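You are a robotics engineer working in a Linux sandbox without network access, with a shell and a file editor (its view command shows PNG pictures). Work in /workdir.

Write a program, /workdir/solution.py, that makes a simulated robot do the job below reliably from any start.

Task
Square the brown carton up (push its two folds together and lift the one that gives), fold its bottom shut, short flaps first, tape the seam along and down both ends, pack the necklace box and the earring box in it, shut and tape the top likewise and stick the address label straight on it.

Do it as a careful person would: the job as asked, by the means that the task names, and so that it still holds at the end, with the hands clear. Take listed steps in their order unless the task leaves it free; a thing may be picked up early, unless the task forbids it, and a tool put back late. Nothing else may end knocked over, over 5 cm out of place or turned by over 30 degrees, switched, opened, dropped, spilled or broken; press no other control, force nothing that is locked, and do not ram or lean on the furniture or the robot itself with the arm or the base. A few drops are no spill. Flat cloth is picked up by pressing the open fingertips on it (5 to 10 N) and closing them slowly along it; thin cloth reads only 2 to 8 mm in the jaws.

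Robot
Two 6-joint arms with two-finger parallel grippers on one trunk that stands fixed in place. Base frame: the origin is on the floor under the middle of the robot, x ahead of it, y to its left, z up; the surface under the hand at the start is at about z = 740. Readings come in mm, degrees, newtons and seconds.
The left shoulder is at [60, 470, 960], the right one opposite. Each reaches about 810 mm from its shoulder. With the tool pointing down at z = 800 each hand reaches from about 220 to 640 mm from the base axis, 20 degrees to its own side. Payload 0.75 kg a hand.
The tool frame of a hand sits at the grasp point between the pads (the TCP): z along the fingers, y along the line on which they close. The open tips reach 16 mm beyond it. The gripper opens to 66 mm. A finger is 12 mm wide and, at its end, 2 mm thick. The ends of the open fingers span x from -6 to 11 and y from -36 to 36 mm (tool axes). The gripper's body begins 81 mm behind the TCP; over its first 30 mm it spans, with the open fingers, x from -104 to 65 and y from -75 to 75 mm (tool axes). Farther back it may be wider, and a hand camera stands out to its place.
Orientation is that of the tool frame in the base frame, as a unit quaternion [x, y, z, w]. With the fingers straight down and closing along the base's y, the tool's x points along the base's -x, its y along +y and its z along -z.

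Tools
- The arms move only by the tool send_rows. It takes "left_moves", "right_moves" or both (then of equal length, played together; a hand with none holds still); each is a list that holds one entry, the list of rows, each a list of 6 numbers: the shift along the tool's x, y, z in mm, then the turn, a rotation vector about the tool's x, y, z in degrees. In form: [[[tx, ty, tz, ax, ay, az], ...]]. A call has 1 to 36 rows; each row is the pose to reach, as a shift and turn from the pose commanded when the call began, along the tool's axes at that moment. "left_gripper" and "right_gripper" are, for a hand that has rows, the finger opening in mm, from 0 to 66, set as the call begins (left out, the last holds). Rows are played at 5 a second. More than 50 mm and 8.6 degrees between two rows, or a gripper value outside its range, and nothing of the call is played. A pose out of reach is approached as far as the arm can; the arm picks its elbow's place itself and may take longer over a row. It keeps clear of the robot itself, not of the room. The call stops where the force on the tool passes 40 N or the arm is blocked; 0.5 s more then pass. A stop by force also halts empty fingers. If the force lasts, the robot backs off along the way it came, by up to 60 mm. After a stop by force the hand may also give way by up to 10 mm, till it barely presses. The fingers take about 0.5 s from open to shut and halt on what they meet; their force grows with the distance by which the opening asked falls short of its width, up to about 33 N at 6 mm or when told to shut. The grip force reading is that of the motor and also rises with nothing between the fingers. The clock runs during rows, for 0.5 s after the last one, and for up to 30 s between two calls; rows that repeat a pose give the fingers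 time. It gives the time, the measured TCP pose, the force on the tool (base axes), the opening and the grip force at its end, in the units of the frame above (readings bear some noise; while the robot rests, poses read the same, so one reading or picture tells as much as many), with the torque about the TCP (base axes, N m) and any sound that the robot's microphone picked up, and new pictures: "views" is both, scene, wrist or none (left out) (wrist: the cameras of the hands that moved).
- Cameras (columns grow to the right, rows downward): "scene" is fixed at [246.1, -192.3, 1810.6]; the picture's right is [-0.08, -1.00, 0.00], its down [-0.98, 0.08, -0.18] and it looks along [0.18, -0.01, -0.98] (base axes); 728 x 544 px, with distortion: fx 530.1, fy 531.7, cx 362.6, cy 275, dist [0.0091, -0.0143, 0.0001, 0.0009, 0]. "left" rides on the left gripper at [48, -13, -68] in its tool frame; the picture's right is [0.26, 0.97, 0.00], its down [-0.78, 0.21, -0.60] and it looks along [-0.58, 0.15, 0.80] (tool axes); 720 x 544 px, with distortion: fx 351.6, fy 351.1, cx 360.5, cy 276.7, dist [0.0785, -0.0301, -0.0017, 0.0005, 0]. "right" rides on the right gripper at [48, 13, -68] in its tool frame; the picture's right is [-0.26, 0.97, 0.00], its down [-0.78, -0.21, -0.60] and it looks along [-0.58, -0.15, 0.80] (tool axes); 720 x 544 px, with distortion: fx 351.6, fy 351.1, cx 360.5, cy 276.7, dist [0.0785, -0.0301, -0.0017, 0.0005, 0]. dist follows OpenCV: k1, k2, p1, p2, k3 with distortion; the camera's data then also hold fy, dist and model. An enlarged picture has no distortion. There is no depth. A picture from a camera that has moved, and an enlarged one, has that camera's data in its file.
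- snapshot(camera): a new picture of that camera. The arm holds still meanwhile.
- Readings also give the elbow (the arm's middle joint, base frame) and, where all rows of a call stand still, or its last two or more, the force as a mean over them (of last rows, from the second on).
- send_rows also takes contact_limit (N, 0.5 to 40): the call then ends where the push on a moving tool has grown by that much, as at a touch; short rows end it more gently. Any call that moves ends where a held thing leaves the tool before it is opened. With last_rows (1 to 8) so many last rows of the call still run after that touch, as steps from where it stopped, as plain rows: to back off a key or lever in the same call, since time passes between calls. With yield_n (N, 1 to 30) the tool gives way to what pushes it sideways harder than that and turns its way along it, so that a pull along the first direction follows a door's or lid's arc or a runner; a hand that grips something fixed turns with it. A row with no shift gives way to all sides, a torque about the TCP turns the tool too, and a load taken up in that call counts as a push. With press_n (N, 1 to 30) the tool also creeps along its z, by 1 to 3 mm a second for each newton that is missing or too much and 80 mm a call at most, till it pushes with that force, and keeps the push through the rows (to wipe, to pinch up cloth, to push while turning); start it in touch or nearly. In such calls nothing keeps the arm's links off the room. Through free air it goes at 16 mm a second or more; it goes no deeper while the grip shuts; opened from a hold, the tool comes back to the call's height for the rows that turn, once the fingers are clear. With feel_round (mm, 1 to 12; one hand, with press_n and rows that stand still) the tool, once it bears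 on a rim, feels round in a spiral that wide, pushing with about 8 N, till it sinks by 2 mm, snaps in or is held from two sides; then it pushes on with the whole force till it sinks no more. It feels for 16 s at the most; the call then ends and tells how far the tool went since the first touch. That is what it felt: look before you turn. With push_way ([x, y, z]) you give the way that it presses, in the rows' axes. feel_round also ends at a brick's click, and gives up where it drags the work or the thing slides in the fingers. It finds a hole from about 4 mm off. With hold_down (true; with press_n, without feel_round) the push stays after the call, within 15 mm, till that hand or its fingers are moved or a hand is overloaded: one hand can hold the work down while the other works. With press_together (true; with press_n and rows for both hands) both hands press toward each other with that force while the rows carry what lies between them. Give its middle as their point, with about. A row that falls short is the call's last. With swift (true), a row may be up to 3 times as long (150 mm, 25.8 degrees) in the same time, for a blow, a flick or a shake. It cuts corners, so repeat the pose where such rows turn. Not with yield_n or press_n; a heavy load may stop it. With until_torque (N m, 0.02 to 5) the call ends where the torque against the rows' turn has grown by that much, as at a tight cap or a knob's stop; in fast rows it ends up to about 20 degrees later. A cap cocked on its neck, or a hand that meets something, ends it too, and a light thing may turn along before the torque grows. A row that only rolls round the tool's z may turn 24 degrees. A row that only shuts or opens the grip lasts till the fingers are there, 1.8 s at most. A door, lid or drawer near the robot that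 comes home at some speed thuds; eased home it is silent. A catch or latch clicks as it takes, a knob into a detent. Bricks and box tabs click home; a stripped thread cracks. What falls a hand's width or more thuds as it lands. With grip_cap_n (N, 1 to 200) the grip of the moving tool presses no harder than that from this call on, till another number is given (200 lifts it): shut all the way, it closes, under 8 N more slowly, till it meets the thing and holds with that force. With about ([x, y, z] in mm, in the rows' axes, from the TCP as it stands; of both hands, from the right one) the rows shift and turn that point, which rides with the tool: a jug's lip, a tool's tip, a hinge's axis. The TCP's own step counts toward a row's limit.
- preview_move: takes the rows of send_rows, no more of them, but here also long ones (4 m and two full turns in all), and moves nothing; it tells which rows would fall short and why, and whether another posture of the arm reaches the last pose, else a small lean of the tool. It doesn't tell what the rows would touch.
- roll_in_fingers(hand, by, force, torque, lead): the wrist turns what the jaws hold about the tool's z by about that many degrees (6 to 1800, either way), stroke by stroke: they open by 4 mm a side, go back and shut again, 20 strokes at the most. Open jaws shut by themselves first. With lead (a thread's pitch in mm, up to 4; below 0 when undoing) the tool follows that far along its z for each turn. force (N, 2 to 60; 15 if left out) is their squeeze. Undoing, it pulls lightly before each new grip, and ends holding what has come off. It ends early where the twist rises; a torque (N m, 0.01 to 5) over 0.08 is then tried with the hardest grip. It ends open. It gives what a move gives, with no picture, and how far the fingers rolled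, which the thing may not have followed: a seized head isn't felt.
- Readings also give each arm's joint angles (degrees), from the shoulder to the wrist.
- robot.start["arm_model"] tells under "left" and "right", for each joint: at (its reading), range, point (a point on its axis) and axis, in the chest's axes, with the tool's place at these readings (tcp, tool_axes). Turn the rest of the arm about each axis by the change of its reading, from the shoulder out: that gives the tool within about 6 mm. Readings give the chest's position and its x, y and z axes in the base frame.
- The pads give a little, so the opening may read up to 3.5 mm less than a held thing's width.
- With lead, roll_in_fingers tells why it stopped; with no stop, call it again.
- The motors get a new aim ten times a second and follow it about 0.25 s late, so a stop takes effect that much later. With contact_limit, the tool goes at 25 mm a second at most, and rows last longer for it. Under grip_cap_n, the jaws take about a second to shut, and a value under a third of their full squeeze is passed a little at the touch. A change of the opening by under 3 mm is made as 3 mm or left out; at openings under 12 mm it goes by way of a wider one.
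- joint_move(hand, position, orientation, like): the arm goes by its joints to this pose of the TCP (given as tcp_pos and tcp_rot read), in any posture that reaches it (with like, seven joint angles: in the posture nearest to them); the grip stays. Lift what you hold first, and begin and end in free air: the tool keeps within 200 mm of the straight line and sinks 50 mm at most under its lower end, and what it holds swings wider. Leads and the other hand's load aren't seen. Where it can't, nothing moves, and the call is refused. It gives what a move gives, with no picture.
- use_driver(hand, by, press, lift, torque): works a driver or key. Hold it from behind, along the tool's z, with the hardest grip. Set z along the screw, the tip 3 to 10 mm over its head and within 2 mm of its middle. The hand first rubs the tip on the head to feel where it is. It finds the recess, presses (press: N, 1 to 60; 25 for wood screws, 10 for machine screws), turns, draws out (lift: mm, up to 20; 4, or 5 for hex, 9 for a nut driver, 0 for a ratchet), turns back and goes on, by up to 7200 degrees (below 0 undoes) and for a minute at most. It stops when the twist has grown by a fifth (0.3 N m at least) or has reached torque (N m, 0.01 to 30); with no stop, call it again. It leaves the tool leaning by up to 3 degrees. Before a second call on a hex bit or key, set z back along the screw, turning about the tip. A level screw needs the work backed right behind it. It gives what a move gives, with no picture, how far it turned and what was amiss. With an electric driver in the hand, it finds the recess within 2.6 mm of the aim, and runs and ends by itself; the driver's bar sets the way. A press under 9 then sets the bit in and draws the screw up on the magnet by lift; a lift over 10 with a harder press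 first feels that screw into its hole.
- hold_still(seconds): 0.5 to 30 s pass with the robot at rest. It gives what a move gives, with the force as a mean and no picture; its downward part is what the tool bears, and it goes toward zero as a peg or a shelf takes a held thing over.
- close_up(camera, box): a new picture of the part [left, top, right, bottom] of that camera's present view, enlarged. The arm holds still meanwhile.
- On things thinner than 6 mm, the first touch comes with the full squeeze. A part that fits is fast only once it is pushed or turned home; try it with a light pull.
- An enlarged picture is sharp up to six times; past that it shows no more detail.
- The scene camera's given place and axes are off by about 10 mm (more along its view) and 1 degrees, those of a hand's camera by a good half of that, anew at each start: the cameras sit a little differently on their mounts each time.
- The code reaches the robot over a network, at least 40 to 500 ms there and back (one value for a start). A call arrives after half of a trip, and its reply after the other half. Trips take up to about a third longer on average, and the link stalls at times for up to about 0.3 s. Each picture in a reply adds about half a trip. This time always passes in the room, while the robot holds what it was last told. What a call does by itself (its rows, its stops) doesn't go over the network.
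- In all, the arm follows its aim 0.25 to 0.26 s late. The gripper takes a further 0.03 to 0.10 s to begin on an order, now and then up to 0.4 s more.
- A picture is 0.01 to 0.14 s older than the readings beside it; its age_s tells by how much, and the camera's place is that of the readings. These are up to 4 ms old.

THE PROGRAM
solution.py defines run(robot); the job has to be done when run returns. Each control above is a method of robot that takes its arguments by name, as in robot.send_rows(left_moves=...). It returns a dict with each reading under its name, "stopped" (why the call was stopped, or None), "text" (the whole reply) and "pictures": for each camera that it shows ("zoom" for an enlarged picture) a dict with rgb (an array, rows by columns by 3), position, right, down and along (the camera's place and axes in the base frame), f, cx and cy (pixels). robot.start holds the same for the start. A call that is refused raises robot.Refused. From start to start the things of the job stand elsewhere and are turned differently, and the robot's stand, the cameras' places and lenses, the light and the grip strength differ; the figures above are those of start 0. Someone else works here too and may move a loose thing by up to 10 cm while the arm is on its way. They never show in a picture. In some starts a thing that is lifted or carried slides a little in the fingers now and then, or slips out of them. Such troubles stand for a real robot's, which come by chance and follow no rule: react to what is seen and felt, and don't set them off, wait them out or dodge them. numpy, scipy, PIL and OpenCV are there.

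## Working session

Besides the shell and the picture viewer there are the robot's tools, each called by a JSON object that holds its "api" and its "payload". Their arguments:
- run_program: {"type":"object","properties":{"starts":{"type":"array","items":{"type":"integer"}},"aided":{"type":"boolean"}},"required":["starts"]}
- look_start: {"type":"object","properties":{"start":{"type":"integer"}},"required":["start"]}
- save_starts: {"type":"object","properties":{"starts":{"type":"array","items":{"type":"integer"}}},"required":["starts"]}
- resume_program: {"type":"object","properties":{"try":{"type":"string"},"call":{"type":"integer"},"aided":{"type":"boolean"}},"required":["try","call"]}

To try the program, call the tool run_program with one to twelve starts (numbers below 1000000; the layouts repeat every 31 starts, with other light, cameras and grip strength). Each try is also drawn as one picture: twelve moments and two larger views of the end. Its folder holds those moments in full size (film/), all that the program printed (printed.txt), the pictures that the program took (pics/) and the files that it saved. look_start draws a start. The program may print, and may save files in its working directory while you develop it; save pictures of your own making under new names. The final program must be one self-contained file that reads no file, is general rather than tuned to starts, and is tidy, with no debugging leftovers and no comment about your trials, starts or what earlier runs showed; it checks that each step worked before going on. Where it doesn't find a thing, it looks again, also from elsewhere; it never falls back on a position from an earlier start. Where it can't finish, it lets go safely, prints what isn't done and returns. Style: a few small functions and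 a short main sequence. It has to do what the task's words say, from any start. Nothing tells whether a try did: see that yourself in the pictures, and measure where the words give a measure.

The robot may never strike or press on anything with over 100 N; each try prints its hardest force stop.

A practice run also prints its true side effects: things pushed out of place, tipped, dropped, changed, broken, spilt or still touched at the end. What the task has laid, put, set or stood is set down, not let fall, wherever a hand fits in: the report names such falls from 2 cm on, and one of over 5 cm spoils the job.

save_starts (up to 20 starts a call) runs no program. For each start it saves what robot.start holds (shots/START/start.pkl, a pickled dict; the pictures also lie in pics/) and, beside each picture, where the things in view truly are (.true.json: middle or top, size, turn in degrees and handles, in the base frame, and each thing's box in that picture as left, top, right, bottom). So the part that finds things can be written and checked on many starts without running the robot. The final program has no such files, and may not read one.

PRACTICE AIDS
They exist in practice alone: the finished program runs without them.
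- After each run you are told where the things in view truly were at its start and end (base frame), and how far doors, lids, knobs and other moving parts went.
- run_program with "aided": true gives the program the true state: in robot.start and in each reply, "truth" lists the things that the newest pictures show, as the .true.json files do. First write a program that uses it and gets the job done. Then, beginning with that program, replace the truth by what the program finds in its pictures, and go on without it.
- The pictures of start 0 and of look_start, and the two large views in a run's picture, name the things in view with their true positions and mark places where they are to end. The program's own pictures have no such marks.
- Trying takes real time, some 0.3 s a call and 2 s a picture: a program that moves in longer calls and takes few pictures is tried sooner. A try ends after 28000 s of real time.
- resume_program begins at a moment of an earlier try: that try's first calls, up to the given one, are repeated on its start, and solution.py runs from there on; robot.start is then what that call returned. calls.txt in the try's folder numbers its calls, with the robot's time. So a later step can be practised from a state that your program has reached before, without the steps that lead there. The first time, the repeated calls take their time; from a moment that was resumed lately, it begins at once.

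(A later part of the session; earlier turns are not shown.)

```bash
cd /workdir/dev; for f in k1 k2 k3 k4; do echo "#### $f"; cat $f.py; done
```

```text
#### k1
C7 = Carton((416, -62, 818.5), rz(-89)@np.column_stack([X, Z, -Y]))
def chuck(c, y, z, x, tilt, flip):
    """right hand, open, tips along the carton's y"""
    R = c.R@rot(Y, -tilt)@tool(-X, Y*flip)
    return finger_at(c.at(x, y, z), R)
def turned(c, pivot, deg, lift):
    Q = rot(c.R[:, 0], deg)
    return Carton(pivot+Q@(c.c-pivot)+lift*Z, Q@c.R)
def jaw(c, h, y, z, squeeze, tilt, flip):
    """open hand against an end wall, tips along the carton's y, wrist toward +z by tilt"""
    s = SIDE[h]
    return finger_at(c.at(-s*(108.5-squeeze), y, z), c.R@rot(Y, s*tilt)@tool(s*X, Y*flip))
def nip(c, h, y, depth, dip, flip):
    """jaws on the free edge of a short flap"""
    return c.at(-SIDE[h]*106.75, y, 122-depth), c.R@rx(-dip)@tool(-Z, X*flip)
def nipl(c, x, depth, slant, flip):
    """right jaws on the free edge of the upper long flap"""
    return c.at(x, 76.75, 125.5-depth), c.R@ry(slant)@tool(-Z, Y*flip)
def rolled(c, deg, shift):
    return Carton(c.c+shift, rot(c.R[:, 0], -deg)@c.R)
def tipping(c, shift, swirl):
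    return [Carton(c.c+shift*d/90+l*Z, rz(swirl*np.sin(np.radians(2*d)))@rot(c.R[:, 0], -d)@c.R) for d, l in ((0,0),(10,45),(25,80),(45,95),(65,90),(90,70),(90,46))]
def nips(c, lean_, flip, y=55, z=108):
    """right jaws on the right short flap, from above and from its free end"""
    return c.at(106.75, y, z), c.R@rx(lean_)@tool(-Y, X*flip)
def tipped(c, to, yaw):
    out=[]
    for d, l in ((0,0),(10,55),(25,100),(45,120),(65,120),(90,100),(90,47)):
        out.append(Carton(np.r_[c.c[:2]+(np.array(to)-c.c[:2])*d/90, c.c[2]+l], rz(yaw*d/90)@rot(c.R[:,0],-d)@c.R))
    return out
def back(p, d): return p[0]-d*p[1][:,2], p[1]
#### k2
def standing(b, high=125.5, up=1):
    t=b.truth['brown carton']; R=rz(t['yaw'])
    return Carton(np.r_[np.array(t['centre'][:2])+R[:2,1]*76.75, 740+high], R)
def fence(c, h, way):
    """the other hand's half of the room"""
    return Box(c.at(0,0,0)-way*100+Z*200, tool(way, Z), (260,400,200))
def fold_plan(c, h, side, angles, room, others, r=55, x=0):
    out=c.R@rz(90*side)@X; inward=np.degrees(np.arctan2(-out[1],-out[0]))
    def spot(th, gap=0):
        hinge,way,normal=c.flap(side,1,th); return hinge+r*way+(CARD+gap)*normal-c.R[:,0]*(45 if side==3 else 70)*(side%2)
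    def state(th):
        a=list(others); a[side]=th; return a
    opts={}
    for head in (-40,-20,0,20,40,55):
        for d0,d1 in ((45,60),(55,70),(60,80)) if angles[-1]>100 else ((35,45),(45,55),(55,65)):
            for roll in (0,90,180,-90):
                R=lambda th:aimed(inward+head,d0+(d1-d0)*max(0,th)/angles[-1],roll)
                opts[head,d0,roll]=[finger_at(spot(0,25),R(0))]+[finger_at(spot(th),R(th)) for th in angles]
    rooms=[room+c.boxes(state(th))+[fence(c,h,out)] for th in [0]+list(angles)]
    return choose(h,opts,0,rooms)
def raised(a,up):
    p,R=a.aim; home=unit([60-p[0],470*SIDE[a.h]-p[1],0])
    for k in range(8):
        q=ik(a.h,p+Z*up+home*12*k,R,a.goal)
        if q is not None and joint_margin(q)>4: break
    return p+Z*up+home*12*k,R
def lift(b,hs,up=60): b.follow({h:[raised(b.arms[h],up)] for h in hs},speed=12)
def fold(b, c, sides, angles, room, others, rep):
    plans={h:fold_plan(c,h,s,angles,room,others) for h,s in sides.items()}
    for h,(k,poses,qs) in plans.items(): travel(b,h,qs[0],room+c.boxes(others),0)
    b.follow({h:p[1][1:] for h,p in plans.items()},speed=8); rep(angles[-1])
def astride(c,side,x,z,y,lean_,flip):
    Q=c.R@rz(90*side); R=Q@tool(-Z,X*flip)@ry(-lean_)
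    return finger_at(c.c+Q@[x,y,47+z],R)
def crimp_plan(c,h,side,room):
    opts={(y,l,f):[astride(c,side,x,z,y,l,f) for x,z in ((98,62),(94,-32),(102,-32))] for y in (-20,0,20) for l in (0,10,20,-10,-20) for f in (1,-1)}
    up=[70,0,70,0]; up[side]=None
    return choose(h,opts,66,room+c.boxes(up))
def crimp(b,c,h,side,room,rep):
    key,p,qs=crimp_plan(c,h,side,room); travel(b,h,qs[0],room+c.boxes([70,0,70,0]),66)
    b.go(h,p[1],p[2],speed=10); b.grip(h,14); b.took(b.robot.hold_still(seconds=12)); b.grip(h,66); b.go(h,(p[2][0]+75*Z,p[2][1])); rep('off')

def astride_seam(c,x,y,z,heading,dip,roll): return finger_at(c.at(x,y,54+z),aimed(heading,dip,roll))
def gun_in_tool(b):
    t=b.truth['red tape gun']; a=b.R
    ce=a.R.T@(t['centre']-a.p); d=ce-a.R.T@(t['handles'][0]-a.p)
    G=ry(-np.degrees(np.arctan2(d[2],d[0])))
    G=G@rz(np.degrees(np.arcsin(d[1]/np.linalg.norm(d)))-11)
    return ce,G
HANG=(np.array([66,20.5,70]),ry(-41.7))
ROLLER=np.array([141.5,-48.5,0])
GUN=[span((-153,-30,-17),(-27,-6,17)),span((-14,-44,-29),(92,61,29)),span((90,-60,-29),(153,-20,29))]
def gun_at(c,held,x,z,tilt,y=0):
    G=c.R@ry(tilt)@np.column_stack([-Z,-X,Y]); R=G@held[1].T
    return c.at(x,y,z)-G@ROLLER-R@held[0],R
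def gun_skin(held): return np.vstack([g.moved(*held).skin(20) for g in GUN])
def gun_boxes(held,p,R): return [g.moved(*held).moved(p,R) for g in GUN]
def hold_plan(c,room):
    extra=[]
    for x,z in ((-125,0),(-110,66),(-45,66)):
        p,R=gun_at(c,HANG,x,z,0); extra+=gun_boxes(HANG,p,R)+arm_boxes('right',min(ik_all('right',p,R),key=lambda q:abs(q[3])),22)
    yaw=np.degrees(np.arctan2(c.R[1,0],c.R[0,0]))
    opts={(x,hd,dip,roll):[astride_seam(c,x,y,z,yaw+hd,dip,roll) for y,z in ((16,75),(16,45),(8,20),(0,0))] for x in (35,50) for hd in (-35,-45,-55) for dip in (45,52,60) for roll in (0,180)}
    return choose('left',opts,66,room+extra+c.boxes([90,90,90,90]))
def take_gun(b,room,g=(424,-465,16)):
    G=lambda x,y,z:np.array([g[0],g[1],740.])+rz(g[2])@[x,y,z]
    def at(i,lam):
        v=ry(i)@[-233,0,29]; R=rz(g[2])@ry(-lam)@DOWN
        return G(148+v[0],-18,v[2])-R@[4,0,8],R
    p,R=at(0,0)
    travel(b,'right',min(ik_all('right',p+100*Z,R),key=lambda q:abs(q[3])),room,66); b.go('right',(p,R)); b.settle('right'); b.grip('right',0); b.grip('right',0)
    b.go('right',*[at(i,lam) for i,lam in ((15,20),(30,55),(42,80),(50,78),(62,66))],speed=12,turn=4)
    p,R=at(62,66); b.go('right',(p+50*Z,R),speed=10)
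    b.go('right',(p+110*Z,rz(g[2])@ry(-37)@DOWN),speed=10,turn=3)
def roller_now(b,c):
    t=b.truth['red tape gun']; ce,G=gun_in_tool(b); a=b.R
    return c.R.T@(a.p+a.R@(ce+G@ROLLER)-c.c)
def zoom_at(b,P,half=55):
    v=b.view(); u=proj(v,np.array([P],float))[0]; b.look('scene',[u[0]-half*4/3,u[1]-half,u[0]+half*4/3,u[1]+half])
def side_plan(c,room,x=-30):
    yaw=np.degrees(np.arctan2(c.R[1,0],c.R[0,0]))
    slab=[Box(c.at(0,-50,250),c.R,(700,170,390))]
    opts={(hd,dip,roll):[astride_seam(c,x,58,z,yaw+hd,dip,roll) for z in (30,0)] for hd in (-60,-75,-90) for dip in (35,45,55) for roll in (0,180,90,-90)}
    return choose('left',opts,0,room+slab+c.boxes([90,90,90,90]))
def eye_at(b,h,P,frm,room,load=None):
    a=b.arms[h]; d=unit(np.subtract(P,frm)); opts={}
    for roll in range(0,360,30):
        cam=np.array([-.25,.06*SIDE[h],1.05]); A=tool(cam,Y); R=tool(d,[.3,.5,.2])@rz(roll)@A.T
        opts[roll]=[(np.asarray(frm,float)-R@[48,-13*SIDE[h],-68],R)]
    k,p,q=choose(h,opts,66,around(b,h,room)); travel(b,h,q[0],room,66); return b.view(h)
def holding(phi,xg):
    G=ry(phi-90); return np.array([4,0,8.])+G@[-xg,18,0],G

def gun_rep(b,c,t):
    b.look(); t_=b.truth['red tape gun']; d=c.R.T@np.subtract(t_['handles'][0],t_['centre']); ce,G=gun_in_tool(b); k=b.truth['brown carton']
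    print(t,'roller',roller_now(b,c).round(),'tilt',round(np.degrees(np.arctan2(d[0],d[2]))-11),'phi',round(np.degrees(np.arctan2(G[0,0],G[2,0]))),'e',(c.R.T@(b.R.p-b.R.aim[0])).round(),'o',b.R.opening,'box',k['centre'],k['yaw'],k['tilt'],'M',round((c.R.T@b.R.moment)[1],1),'Le',(c.R.T@(b.L.p-b.L.aim[0])).round())
#### k3
def standing(b, high=125.5, up=1):
    b.look(); t=b.truth['brown carton']; R=rz(t['yaw'])
    w=[b.truth[k]['now'] if k!='back wall' else 180-b.truth[k]['now'] for k in ('left wall','right wall','back wall') if k in b.truth]
    return Carton(np.r_[np.array(t['centre'][:2])+(rz(t['yaw']+(w[0] if w else 90))@X)[:2]*76.75, 740+high], R)
def heading(v): return np.degrees(np.arctan2(v[1],v[0]))
GUN_WEIGHT, GUN_MIDDLE = 4.5, np.array([10,0,0.])
def roll_at(c,held,x,z,tilt,y=0,force=(0,0)):
    """Tool pose and load with the roller's axle at x, z of the carton, pushed back by force (along x, along z)."""
    G=c.R@ry(tilt)@np.column_stack([-Z,-X,Y]); F=c.R@[force[0],0,force[1]]
    grip=held[1].T@([4,0,8]-held[0]); lever=G@(ROLLER-grip)
    pry=(np.cross(lever,F)+np.cross(G@(GUN_MIDDLE-grip),-Z*GUN_WEIGHT))@G[:,2]/1000
    R=G@rz(-4.5*np.tanh(pry/.9)-.3*pry)@held[1].T
    return c.at(x,y,z)-lever-R@[4,0,8],R,wrench(F,lever+R@[4,0,8])
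def gun_room(c,held,stations):
    extra=[]
    for s in stations:
        p,R=gun_at(c,held,*s); extra+=gun_boxes(held,p,R)+[box.moved(p,R) for box in BODY]
    return extra
def hold_plan(c,room,xs,heads,sweep):
    yaw=heading(c.R[:,0])
    opts={(x,hd,dip,roll):[astride_seam(c,x,y,z,yaw+hd,dip,roll) for y,z in sweep] for x in xs for hd in heads for dip in (38,45,52,60) for roll in (0,180)}
    return choose('left',opts,66,room+c.boxes([90,90,90,90]))
def bear(b,force):
    a=b.L; b.go('left',(*a.aim,wrench(Z*force,a.aim[1]@[4,0,16])),speed=4)
SWEEP_IN=((16,75),(16,45),(8,20),(0,0))
NOMINAL=holding(37,-85)
def first_hold(c,room): return hold_plan(c,room+gun_room(c,NOMINAL,((15,66,25),(15,110,25))),(-70,),(0,-15,-30),SWEEP_IN)
def last_hold(c,room):
    yaw=heading(c.R[:,0]); room=room+gun_room(c,NOMINAL,((-140,0,0),(-122,0,8),(-122,50,8)))+c.boxes([90]*4)
    for y in (25,35,45,55):
        opts={(x,y,hd,dip,roll):[astride_seam(c,x,y,z,yaw+hd,dip,roll) for z in (30,0)] for x in (-50,-25,0) for hd in (-35,-50,-65) for dip in (35,45,55) for roll in (0,90,180,-90)}
        try: return choose('left',opts,0,room,bar=8)
        except RuntimeError: pass
    return choose('left',opts,0,room)
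def flaps(b): return ' '.join(f"{''.join(w[0] for w in k.split())}={v['now']:.0f}" for k, v in sorted(b.truth.items()) if 'now' in v and abs(v['now']) > 1.5 and k not in ('back wall', 'right wall'))
def gun_rep(b,c,t):
    n=standing(b,c.c[2]-740); t_=b.truth['red tape gun']; d=c.R.T@np.subtract(t_['handles'][0],t_['centre']); ce,G=gun_in_tool(b)
    print(t,'roller',roller_now(b,c).round(),'tilt',round(np.degrees(np.arctan2(d[0],d[2]))-11),'phi',round(np.degrees(np.arctan2(G[0,0],G[2,0]))),'dq',b.R.q-b.R.goal,'o',b.R.opening,'box',(c.R.T@(n.c-c.c))[:2].round(),round(heading(n.R[:,0])),'M',round((c.R.T@b.R.moment)[1],1),'Le',(c.R.T@(b.L.p-b.L.aim[0])).round())
def first_strip(b,c,held,rep):
    G=lambda *a,**k:roll_at(c,held,*a,**k)
    b.go('right',G(130,110,0,-230),G(50,100,20,-90),G(15,85,25),speed=20,turn=3); b.settle('right'); rep('over')
    b.go('right',G(15,66,25),G(15,66,25,force=(0,10)),speed=5); rep('down')
    b.go('right',G(102,66,28,force=(0,10)),speed=5); rep('end')
    b.go('right',G(104,68,30),G(122,66,42),G(126,46,50),speed=6,turn=3); rep('round')
    b.go('right',G(120.5,46,50),G(120.5,46,50,force=(9,0)),speed=5); rep('wall')
    b.go('right',G(120.5,2,50,force=(9,0)),speed=4); rep('low')
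    b.go('right',G(122,2,50),G(140,5,46),G(145,40,36,-130),G(130,100,15,-200),speed=10,turn=3); rep('cut')
def second_strip(b,c,held,rep):
    G=lambda *a,**k:roll_at(c,held,*a,**k)
    b.go('right',G(-30,90,0,-140),G(-140,70,0,-60),G(-140,5,0),speed=20,turn=3); b.settle('right'); rep('pre')
    yield
    b.go('right',G(-121,4,4),G(-120.5,4,6,force=(-8.5,0)),speed=5); rep('wall')
    b.go('right',G(-120.5,46,6,force=(-8.5,0)),speed=4); rep('high')
    b.go('right',G(-122,46,6),speed=4); yield
    b.go('right',G(-124,70,8),G(-102,72,10),G(-102,66,10),G(-102,66,10,force=(0,10)),speed=6); rep('top')
    b.go('right',G(30,66,15,force=(0,10)),speed=5); rep('mid')
    b.go('right',G(30,68,15),G(60,110,15),G(130,110,0,-230),speed=12,turn=3); rep('cut')
def gripnear(c,depth,lift=0,x=0,slant=-10): return c.at(x,-76.75,125.5-depth+lift), c.R@ry(slant)@tool(-Z,Y)
def carry(b,c0,to,yaw,room):
    y0=heading(c0.R[:,0]); turn=[Carton(c0.c+np.r_[to-c0.c[:2],0]*k,rz(y0+(yaw-y0)*k)) for k in (0,.33,.66,1)]
    opts={(s,f):[(p,R@rz(f)) for p,R in [gripnear(c0,-25,0,0,s),gripnear(c0,10,0,0,s)]+[gripnear(c,10,25,0,s) for c in turn]+[gripnear(turn[-1],10,0,0,s),gripnear(turn[-1],-30,0,0,s)]] for s in (-20,-10,0,10) for f in (0,180)}
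    k,p,q=choose('right',opts,30,room); travel(b,'right',q[0],room+c0.boxes(),30)
    b.go('right',p[1],speed=8); b.settle('right'); b.grip('right',0); b.go('right',*p[2:-1],speed=10); b.settle('right'); b.grip('right',30); b.go('right',p[-1])
#### k4
def push_plan(c,h,side,angles,room,others,x,r=55,heads=(-40,-20,0,20,40,55,70)):
    out=c.R@rz(90*side)@X; inward=heading(-out)
    def spot(th,gap=0):
        hinge,way,normal=c.flap(side,1,th); return hinge+r*way+(CARD+gap)*normal+c.R[:,0]*x
    def state(th):
        a=list(others); a[side]=th; return a
    opts={}
    for head in heads:
        for d0,d1 in ((35,45),(45,55),(55,65)):
            for roll in (0,90,180,-90):
                R=lambda th:aimed(inward+head,d0+(d1-d0)*max(0,th)/angles[-1],roll)
                opts[head,d0,roll]=[finger_at(spot(angles[0],25),R(angles[0]))]+[finger_at(spot(th),R(th)) for th in angles]
    rooms=[room+c.boxes(state(th)) for th in [angles[0]]+list(angles)]
    return choose(h,opts,0,rooms)
LONG_ANGLES=[0,15,30,45,60,75,92]
def long_plans(c,room,x=-50):
    return {h:push_plan(c,h,s,LONG_ANGLES,room+[fence(c,h,c.R@rz(90*s)@X)],[90,0,90,0],x) for h,s in (('left',1),('right',3))}
def hands_at(h,qs,opening): return [box for q in qs for box in arm_boxes(h,q,opening)]
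def shut_long(b,c,room,rep):
    k,p,q=first_hold(c,room)
    plans={'left':push_plan(c,'left',1,LONG_ANGLES,room+[fence(c,'left',c.R[:,1])],[90,0,90,0],0),
           'right':push_plan(c,'right',3,LONG_ANGLES,room+hands_at('left',q,66)+[fence(c,'right',-c.R[:,1])],[90,0,90,0],12)}
    for h,(k,poses,qs) in plans.items(): travel(b,h,qs[0],room+c.boxes([90,0,90,0]),0)
    b.follow({h:p[1][1:] for h,p in plans.items()},speed=8); rep('folded')
    lift(b,['left'],80); c=standing(b,c.c[2]-740); k,p,q=first_hold(c,room)
    travel(b,'left',q[0],room+c.boxes([90,45,90,90]),66); b.go('left',*p[1:],speed=8); rep('on'); bear(b,14); rep('bear')
    lift(b,['right'],80); rep('alone')
def gun_way(g,i,lam):
    v=ry(i)@[-233,0,29]; R=rz(g[2])@ry(-lam)@DOWN
    return np.array([g[0],g[1],740.])+rz(g[2])@[148+v[0],-18,v[2]]-R@[4,0,8],R
def put_gun(b,room,g=(424,-465,16)):
    p,R=gun_way(g,62,66)
    b.go('right',(p+110*Z,rz(g[2])@ry(-37)@DOWN),(p+40*Z,R),speed=15,turn=3); b.settle('right'); b.go('right',(p,R),speed=6)
    b.R.weight=(0,np.zeros(3))
    b.go('right',*[gun_way(g,i,lam) for i,lam in ((50,72),(38,66),(26,45),(13,20),(0,0))],speed=10,turn=4)
    b.grip('right',66); p,R=gun_way(g,0,0); b.go('right',(p+100*Z,R))
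def seat(b):
    b.look(); ce,G=gun_in_tool(b); grip=G.T@([4,0,8]-ce); phi=np.degrees(np.arctan2(G[0,0],G[2,0]))
    G=ry(phi-90); held=(np.array([4,0,8.])-G@[grip[0],-21,grip[2]],G); print('seat',grip,round(phi,1))
    b.R.weight=(GUN_WEIGHT,held[0]+G@GUN_MIDDLE); return held
def second_strip(b,c,held,rep,F=10):
    G=lambda *a,**k:roll_at(c,held,*a,**k)
    b.go('right',G(-30,90,0,-140),G(-155,70,0,-60),G(-150,5,0),speed=20,turn=3); b.settle('right'); rep('pre')
    yield
    b.go('right',G(-121,4,2),G(-120.5,4,2,force=(-F,0)),speed=5); rep('wall')
    b.go('right',G(-120.5,46,2,force=(-F,0)),speed=4); rep('high')
    b.go('right',G(-122,46,2),G(-132,50,2),speed=4); yield
    c=standing(b,c.c[2]-740); held=seat(b)
    b.go('right',G(-135,85,8),G(-88,85,10),speed=10); b.settle('right'); rep('over')
    b.go('right',G(-88,66,10),G(-88,66,10,force=(0,10)),speed=6); rep('top')
    b.go('right',G(30,66,15,force=(0,10)),speed=5); rep('mid')
    b.go('right',G(30,68,15),G(40,100,15),G(130,100,0,-230),speed=12,turn=3); rep('cut')
def clasp(c,h,tilt,flip,z=-10,gap=0,force=0):
    s=SIDE[h]; p,R=finger_at(c.at(-s*(108.5+gap),0,z),c.R@ry(s*tilt)@tool(s*X,Y*flip))
    return p-s*c.R[:,0]*5*abs(np.sin(np.radians(tilt))),R,wrench(-s*force*c.R[:,0],R@[4,0,16])
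def somersault(c,to,yaw,way,mid):
    out=[]; y0=heading(c.R[:,0]); here=np.r_[c.c[:2],y0]; there=np.r_[to,yaw]
    for d,l,w in ((0,0,here),(0,15,here),(0,15,(here+mid)/2),(0,15,mid),(20,20,mid),(45,20,mid),(70,35,mid),(90,55,mid),(110,45,mid),(135,25,mid),(160,20,mid),(180,15,mid),(180,15,(there+mid)/2),(180,15,there),(180,0,there)):
        s,co=np.sin(np.radians(d)),np.cos(np.radians(d))
        out.append((d,Carton(np.r_[w[:2],740+max(125.5*co,-54*co)+78.5*s+l],rz(w[2])@rx(way*d))))
    return out
def pivot(c,h,key,z=-10,gap=0,force=0):
    s=SIDE[h]; R=aimed(*key)
    return (*finger_at(c.at(-s*(108.5+gap),0,z)-s*c.R[:,0]*3,R),wrench(-s*force*c.R[:,0],R@[4,0,16]))
def grasp_at(h,key,d,c,**kw):
    return pivot(c,h,key,**kw) if h=='left' else clasp(c,h,key[0]*np.cos(np.radians(d))**3,key[1],**kw)
def turn_plan(c,to,yaw,room):
    keys={'left':[(hd,dip,roll) for hd in (-60,-75,-90) for dip in (35,45,55) for roll in (0,180)],'right':[(t,f) for t in (30,40,50,60) for f in (1,-1)]}
    for mid in ((430,-60,-90),(430,-60,-100),(430,-60,-80)):
        for way in (1,-1):
            steps=somersault(c,to,yaw,way,np.array(mid)); plans={}
            try:
                for h in SIDE:
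                    opts={k:[grasp_at(h,k,*s,gap=g)[:2] for s,g in [(steps[0],30)]+[(s,0) for s in steps]+[(steps[-1],30)]] for k in keys[h]}
                    rooms=[room+s.boxes([90]*4) for d,s in steps[:1]+steps+steps[-1:]]
                    plans[h]=choose(h,opts,66*(h=='right'),rooms,bar=-30)
                return steps,plans
            except RuntimeError as e: print(mid,way,e)
def turn_over(b,c,to,yaw,room,rep,F=12):
    steps,plans=turn_plan(c,to,yaw,room)
    for h,(k,p,q) in plans.items(): travel(b,h,q[0],room+c.boxes([90]*4),66*(h=='right'))
    at=lambda part,**kw:{h:[grasp_at(h,k,*s,**kw) for s in part] for h,(k,p,q) in plans.items()}
    b.follow(at(steps[:1],gap=3),speed=6); b.follow(at(steps[:1],force=F),speed=6); rep('clasp')
    for i,j in ((1,4),(4,6),(6,8),(8,10),(10,12),(12,15)): b.follow(at(steps[i:j],force=F),speed=10,turn=4); rep(steps[j-1][0])
    b.follow(at(steps[-1:]),speed=6); b.follow(at(steps[-1:],gap=30),speed=8); rep('free'); return steps[-1][1]
```

```bash
cd /workdir/dev; for f in k5 k6 k7 e7 e8 e16 e18 e35; do echo "#### $f"; cat $f.py; done
```

```text
#### k5
def flips(c,way):
    out=[]
    for d,l in ((0,0),(0,15),(20,18),(45,20),(70,40),(90,60),(110,50),(135,35),(160,30),(180,25),(180,0)):
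        s,co=np.sin(np.radians(d)),np.cos(np.radians(d))
        out.append((d,Carton(np.r_[c.c[:2],740+max(125.5*co,-54*co)+78.5*s+l],c.R@rx(way*d))))
    return out
def grasp_at(h,key,d,c,**kw):
    return pivot(c,h,key,z=-13,**kw) if h=='left' else clasp(c,h,key[0]*np.cos(np.radians(d))**3,key[1],z=-13,**kw)
def turn_plan(c,room,dips):
    y=heading(c.R[:,0])
    keys={'left':[(y,dip,roll) for dip in dips for roll in (0,180)],'right':[(t,f) for t in (15,) for f in (1,-1)]}
    for way in (1,-1):
        steps=flips(c,way); plans={}
        try:
            for h in SIDE:
                opts={k:[grasp_at(h,k,*s,gap=g)[:2] for s,g in [(steps[0],30)]+[(s,0) for s in steps]+[(steps[-1],30)]] for k in keys[h]}
                rooms=[room+s.boxes([90]*4) for d,s in steps[:1]+steps+steps[-1:]]
                plans[h]=choose(h,opts,66*(h=='right'),rooms,bar=-30)
            return steps,plans
        except RuntimeError as e: print(way,e)
def turn_over(b,c,room,rep,dips,F=12):
    steps,plans=turn_plan(c,room,dips)
    for h,(k,p,q) in plans.items(): travel(b,h,q[0],room+c.boxes([90]*4),66*(h=='right'))
    at=lambda part,**kw:{h:[grasp_at(h,k,*s,**kw) for s in part] for h,(k,p,q) in plans.items()}
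    b.follow(at(steps[:1],gap=3),speed=6); b.follow(at(steps[:1],force=F),speed=6); rep('clasp')
    for i,j in ((1,2),(2,4),(4,6),(6,8),(8,10),(10,11)): b.follow(at(steps[i:j],force=F),speed=10,turn=4); rep(steps[j-1][0])
    b.follow(at(steps[-1:]),speed=6); b.follow(at(steps[-1:],gap=30),speed=8); rep('free'); return steps[-1][1]
#### k6
def upright_box(b):
    b.look(); t=b.truth['brown carton']; w=[b.truth[k]['now'] if k!='back wall' else 180-b.truth[k]['now'] for k in ('left wall','right wall','back wall') if k in b.truth]
    return Carton(np.r_[np.array(t['centre'][:2])+(rz(t['yaw']-(w[0] if w else 90))@X)[:2]*76.75, 794], rz(t['yaw']))
def spread_plan(c,h,side,room,angles=(0,-15,-30,-48)):
    out=c.R@rz(90*side)@X; inward=heading(-out); opts={}
    def spot(th,gap,r,x):
        hinge,way,normal=c.flap(side,1,th); return hinge+r*way-gap*normal+c.R[:,0]*x
    def state(th):
        a=[0,0,0,0]; a[side]=th; return a
    for head in (-90,-60,-30,0,30,60,90):
        for dip in (55,65,75):
            for roll in (0,90,180,-90):
                R=aimed(inward+head,dip,roll)
                opts[head,dip,roll]=[finger_at(spot(0,22,105,0),R),finger_at(spot(0,22,58,0),R)]+[finger_at(spot(th,8,58,0),R) for th in angles[1:]]
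    return choose(h,opts,0,[room+c.boxes(state(th),[None]*4)+[fence(c,h,out)] for th in (0,)+angles])
def spread(b,c,room,rep):
    plans={h:spread_plan(c,h,s,room) for h,s in (('left',1),('right',3))}
    for h,(k,poses,qs) in plans.items(): travel(b,h,qs[0],room+c.boxes(lower=[None]*4),0)
    b.follow({h:p[1][1:] for h,p in plans.items()},speed=8); rep('spread')
    b.follow({h:[(p[1][-1][0]-c.R[:,1]*SIDE[h]*12+Z*50,p[1][-1][1])] for h,p in plans.items()},speed=10); rep('off')
def pack(b,c,t,side,room,rep,lam=16,lean_=16):
    high=t['size'][2]; item=Box(t['centre'],rz(t['yaw']),t['size']); top=item.c+Z*(high/2-1)
    opts={f:[(top-rz(t['yaw']+f)@X*4+Z*dz,aimed(t['yaw']+f,90-lam)) for dz in (70,0)] for f in (90,-90)}
    k,p,q=choose('left',opts,66,room+c.boxes([0,-12,0,-12],[None]*4)); travel(b,'left',q[0],room+[item]+c.boxes([0,-12,0,-12],[None]*4),66)
    b.go('left',(p[1][0]+Z*25,p[1][1])); b.settle('left'); b.go('left',p[1],speed=8); b.grip('left',0); rep('grip'); b.go('left',p[0]); rep('up')
    load=(item.skin(20)-p[1][0])@p[1][1]
    R=c.R@rx(side*lean_)@aimed(0,90-lam); down=c.at(-5,side*25,-47+25*np.sin(np.radians(lean_))+high*np.cos(np.radians(lean_)))
    way=[(down+Z*185,R@ry(-14))]+[(down+Z*dz,R) for dz in (120,40,0)]
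    k,p,q=choose('left',{0:way},50,room+c.boxes([0,-12,0,-12],[None]*4)); travel(b,'left',q[0],room+c.boxes([0,-12,0,-12],[None]*4),load=load)
    b.go('left',p[1]); b.settle('left'); rep('mouth'); b.go('left',*p[2:],speed=8); rep('down'); b.grip('left',60); rep('loose'); b.go('left',(down-R[:,2]*15,R),p[2],p[0],speed=10); rep('out')
#### k7
standing=lambda b,high=0:upright_box(b)
LONG_ANGLES=[-15,0,15,30,45,60,75,92]
def label_hand(p,yaw,off,dip,roll,gap=0):
    """left tool at the free end of a label lying level at p, yaw = heading of its long axis"""
    R=rz(yaw)@ry(dip)@aimed(off,0,roll); P=p+rz(yaw)@[-35,-off*.3,0]
    return finger_at(P-R[:,2]*gap,R)
def label_rep(b,t):
    b.look(); k=b.truth.get('address label'); a=b.L
    print(t,k and (k['centre'],k['yaw'],k['tilt'],k['foot_top_z']),'in tool',k and (a.R.T@(k['centre']-a.p)).round(),a.opening,'e',(a.p-a.aim[0]).round())
def label(b,c,p,yaw,room):
    to=c.at(0,38,54); cy=heading(c.R[:,0]); opts={}
    for off in (-45,-30):
        for roll in (90,-90):
            opts[off,roll]=[label_hand(p,yaw,off,15,roll,g) for g in (40,0)]+[(lambda w:(w[0]+Z*60,w[1]))(label_hand(p,yaw,off,15,roll,10))]
    (off,roll),w,q=choose('left',opts,30,room+c.boxes([90]*4)); travel(b,'left',q[0],room+c.boxes([90]*4),30); b.settle('left')
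    b.go('left',w[1],speed=6); b.settle('left',tol=.8); label_rep(b,'at'); b.look('left'); b.grip('left',0); label_rep(b,'grip')
    b.go('left',(w[1][0]+Z*15,w[1][1]),speed=4); label_rep(b,'peel'); b.go('left',w[2],speed=8); label_rep(b,'up'); b.look('left'); zoom_at(b,w[2][0],50)
    dev_save(b,'label',key=(off,roll))
    way=[label_hand(to+Z*dz,cy,off,24,roll) for dz in (70,35,15,5)]
    k,w,q=choose('left',{0:way},0,room+c.boxes([90]*4)); travel(b,'left',q[0],room+c.boxes([90]*4)); print('to',to,cy)
    for x in w[1:]: b.go('left',x,speed=5); b.settle('left'); label_rep(b,'down')
    zoom_at(b,to,50); dev_save(b,'laid',key=(off,roll))
    xs=(30,38,15,0,-14,-28,-38)
    opts={(hd,dip,r):[finger_at(c.at(x,38,54+z),aimed(hd,dip,r)) for x,z in ((30,30),(30,0),(-38,0))] for hd in (20,40,60,80) for dip in (60,70,80) for r in (0,90,180,-90)}
    key,_,q=choose('right',opts,0,[room+c.boxes([90]*4)+arm_boxes('left',b.L.goal,20)]*2+[room]); travel(b,'right',q[0],room+c.boxes([90]*4),0)
    R=aimed(*key); dab=lambda x,z,f=0:(*finger_at(c.at(x,38,54+z),R),wrench(Z*f,R@[4,0,16]))
    b.go('right',dab(30,2),dab(30,0,8),speed=6); label_rep(b,'held')
    b.grip('left',10); label_rep(b,'open'); p,Rl=w[-1]; back=-c.R@rz(off)@X
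    b.go('left',(p+back*25,Rl),speed=4); label_rep(b,'back'); b.go('left',(p+back*70+Z*40,Rl),speed=8); label_rep(b,'away'); zoom_at(b,to,50)
    travel(b,'left',PARK['left'],room+c.boxes([90]*4))
    b.go('right',dab(30,14),*[s for x in xs[1:] for s in (dab(x,14),dab(x,2),dab(x,0,8),dab(x,14))],speed=8); lift(b,['right'],90); label_rep(b,'done'); zoom_at(b,to,50)
    travel(b,'right',PARK['right'],room+c.boxes([90]*4)); label_rep(b,'end'); zoom_at(b,to,50)
#### e7
def run(robot):
    robot=Log(robot); b=dev_load(robot,'017_start7/state_ready.pkl')
    o=np.array([415,-60,740.]); C=rz(-89); ex,ey=C[:,0],C[:,1]
    P=lambda x,y,z:o+C@[x,y,z]
    RL=lean(ex,42,ex); RR=lean(-ex,27,-ex)
    tl=lambda x,z,y=0:(P(x,-30+y,z)-RL@[4,0,16],RL)
    tr=lambda x,z,y=0:(P(x,-30+y,z)-RR@[4,-33,16],RR)
    b.follow({'left':[tl(-114,0),tl(-109,0)],'right':[tr(268,8.5),tr(260,8.5)]},speed=5); b.settle('right',tol=.7); b.say()
    for l,r in ((2,2),(12,12)):
        ok=b.follow({'left':[tl(-106+l,-1,-l*.6)],'right':[tr(255-r,8.5,-r*.3)]},speed=3); b.say((l,r))
        if not ok: return
    for z in (4,8,14,22,35,50):
        ok=b.follow({'left':[tl(-106+12,-1,-7)],'right':[tr(255-14-(150-np.sqrt(150**2-z*z)),8.5+z,-4)]},speed=3); b.say(z); b.look(); b.state()
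        if not ok: break
    b.look('left'); b.look('right')
#### e8
def run(robot):
    robot=Log(robot); b=dev_load(robot,'017_start7/state_ready.pkl')
    o=np.array([415,-60,740.]); C=rz(-89); ex,ey=C[:,0],C[:,1]
    P=lambda x,y,z:o+C@[x,y,z]
    RL=lean(ex,42,ex); RR=lean(-ex,27,-ex)
    tl=lambda x,z,y=0:(P(x,-30+y,z)-RL@[4,0,16],RL)
    tr=lambda x,z,y=0:(P(x,-30+y,z)-RR@[4,-33,16],RR)
    def arc(th,push): return tr(105+150*np.cos(np.radians(th))-push,3.5+150*np.sin(np.radians(th)))
    b.follow({'left':[tl(-114,0),tl(-109,0)],'right':[tr(268,8.5),tr(260,8.5)]},speed=5); b.settle('right',tol=.7)
    b.follow({'left':[tl(-104,-1),tl(-94,-1,-7)],'right':[tr(253,8.5),tr(243,8.5,-4)]},speed=3); b.say()
    b.follow({'left':[tl(-94,-1,-7)]*3,'right':[arc(t,14) for t in (5,10,15)]},speed=4); b.say(); b.look(); b.state()
    b.follow({'left':[tl(-106+l,-1,-l*.6) for l in (10,8,6)],'right':[arc(t,p) for t,p in ((22,12),(30,9),(40,6))]},speed=8); b.say(); b.look(); b.state()
    b.go('right',*[arc(t,5) for t in (50,60)],speed=10); b.say(); b.look(); b.state()
    b.go('right',*[arc(t,3) for t in (70,80,89)],speed=10); b.say(); b.look(); b.state(); b.look('right')
    dev_save(b,'up')
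    for t in (80,70,55):
        b.go('right',arc(t,-2),speed=10); b.say(t); b.look(); b.state()
    b.look('right'); b.look('left')
#### e16
def run(robot):
    robot=Log(robot); b=dev_load(robot,'019_start7/state_up.pkl')
    o=np.array([416,-61,740.]); C=rz(-89); ex,ey=C[:,0],C[:,1]
    P=lambda x,y,z:o+C@[x,y,z]
    RR=lean(-ex,27,-ex)
    tl=lambda x,z,y=0,l=42:finger_at(P(x,-30+y,z),lean(ex,l,ex))
    tr=lambda x,z,y=0:(P(x,-30+y,z)-RR@[4,-33,16],RR)
    def arc(th,down): return tr(105+(150-down)*np.cos(np.radians(th)),3.5+(150-down)*np.sin(np.radians(th)))
    def rep(t): b.look(); b.brief(t)
    b.go('right',arc(89,7)); b.go('left',tl(-130,10),tl(-230,130))
    for t in (100,110,120,130,140):
        b.go('right',arc(t,7),speed=8); rep(t)
    b.robot.hold_still(seconds=5); rep('held')
    b.go('right',arc(130,4),arc(120,3),arc(110,2),speed=8); rep('110')
    p,R=arc(110,2); b.go('right',(p+30*Z,R),speed=8); rep('off')
    b.go('right',(p+70*Z+60*ex,R)); rep('off')
    b.robot.hold_still(seconds=20); rep('later')
    dev_save(b,'over')
#### e18
c0=Carton((418,-62,818.5),C7.R)
def plan(c):
    steps=tipped(c,(410,-120),0)
    opts={(x,t,f):[nipl(c,x,-22,t,f)]+[nipl(s,x,12,t,f) for s in steps] for x in (0,20) for t in (0,10,20) for f in (1,-1)}
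    rooms=[dev_room(TRUTH7)+c.boxes()]*2+[dev_room(TRUTH7)]*6
    return steps,choose('right',opts,30,rooms)
push=[finger_at(c0.at(0,76,125.5+d)-8*Z,aimed(1,75)) for d in (25,-48)]
def run(robot):
    robot=Log(robot); b=dev_load(robot,'034_start7/state_over.pkl')
    def rep(t): b.look(); b.brief(t)
    b.swing({'left':PARK['left']})
    key,poses,qs=choose('right',{0:push},0,dev_room(TRUTH7)); travel(b,'right',qs[0],dev_room(TRUTH7)+c0.boxes(),0)
    b.go('right',poses[1],speed=8); b.go('right',(poses[1][0]+[-15,0,40],poses[1][1])); rep('pushed')
    t=b.truth['brown carton']; c=Carton(np.r_[t['centre'][:2],818.5],rz(t['yaw'])@np.column_stack([X,Z,-Y]))
    steps,(key,poses,qs)=plan(c)
    travel(b,'right',qs[0],dev_room(TRUTH7)+c.boxes(),30)
    b.go('right',poses[1],speed=10); b.grip('right',0); rep('grip'); b.say()
    b.go('right',*poses[2:5],speed=12); rep(45)
    b.go('right',*poses[5:7],speed=12); rep(90)
    b.go('right',poses[7],speed=6); rep('down')
    b.grip('right',30); rep('loose')
    b.go('right',nipl(steps[-1],key[0],-40,*key[1:3]),speed=10); rep('free')
    print(steps[-1].c,{k:v['centre'] for k,v in b.truth.items() if 'wall' in k})
    dev_save(b,'stand')
#### e35
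def run(robot):
    robot=Log(robot); b=dev_load(robot,'047_start7/state_stand.pkl'); room=dev_room(TRUTH7)
    def rep(t): pass
    carry(b,standing(b),np.array([425,-95]),-52,room); c=standing(b)
    fold(b,c,{'left':2,'right':0},[0,15,30,45,60,75,90,105,122],room,[0,0,0,0],rep); lift(b,SIDE,80)
    travel(b,'left',PARK['left'],room+c.boxes([55,0,55,0]))
    for side in (0,2): crimp(b,standing(b),'right',side,room,rep)
    c=standing(b); dev_save(b,'crimped')
    fold(b,c,{'right':3,'left':1},[0,15,30,45,60,75,92],room,[90,0,90,0],rep); lift(b,['left'],80)
    c=standing(b); k,p,q=first_hold(c,room)
    travel(b,'left',q[0],room+c.boxes([90,45,90,90]),66); b.go('left',*p[1:],speed=8); bear(b,18)
    lift(b,['right'],80); c=standing(b); print(c.c,heading(c.R[:,0]),flaps(b))
    take_gun(b,room+c.boxes([90]*4)); b.R.weight=(GUN_WEIGHT,NOMINAL[0]+NOMINAL[1]@GUN_MIDDLE)
    b.look(); held=gun_in_tool(b); dev_save(b,'gun',held=held)
    first_strip(b,c,held,lambda t:gun_rep(b,c,t)); zoom_at(b,c.at(0,0,50),80); dev_save(b,'strip1',held=held)
    pickle.dump(DEVLOG,open('devlog.pkl','wb'))
```

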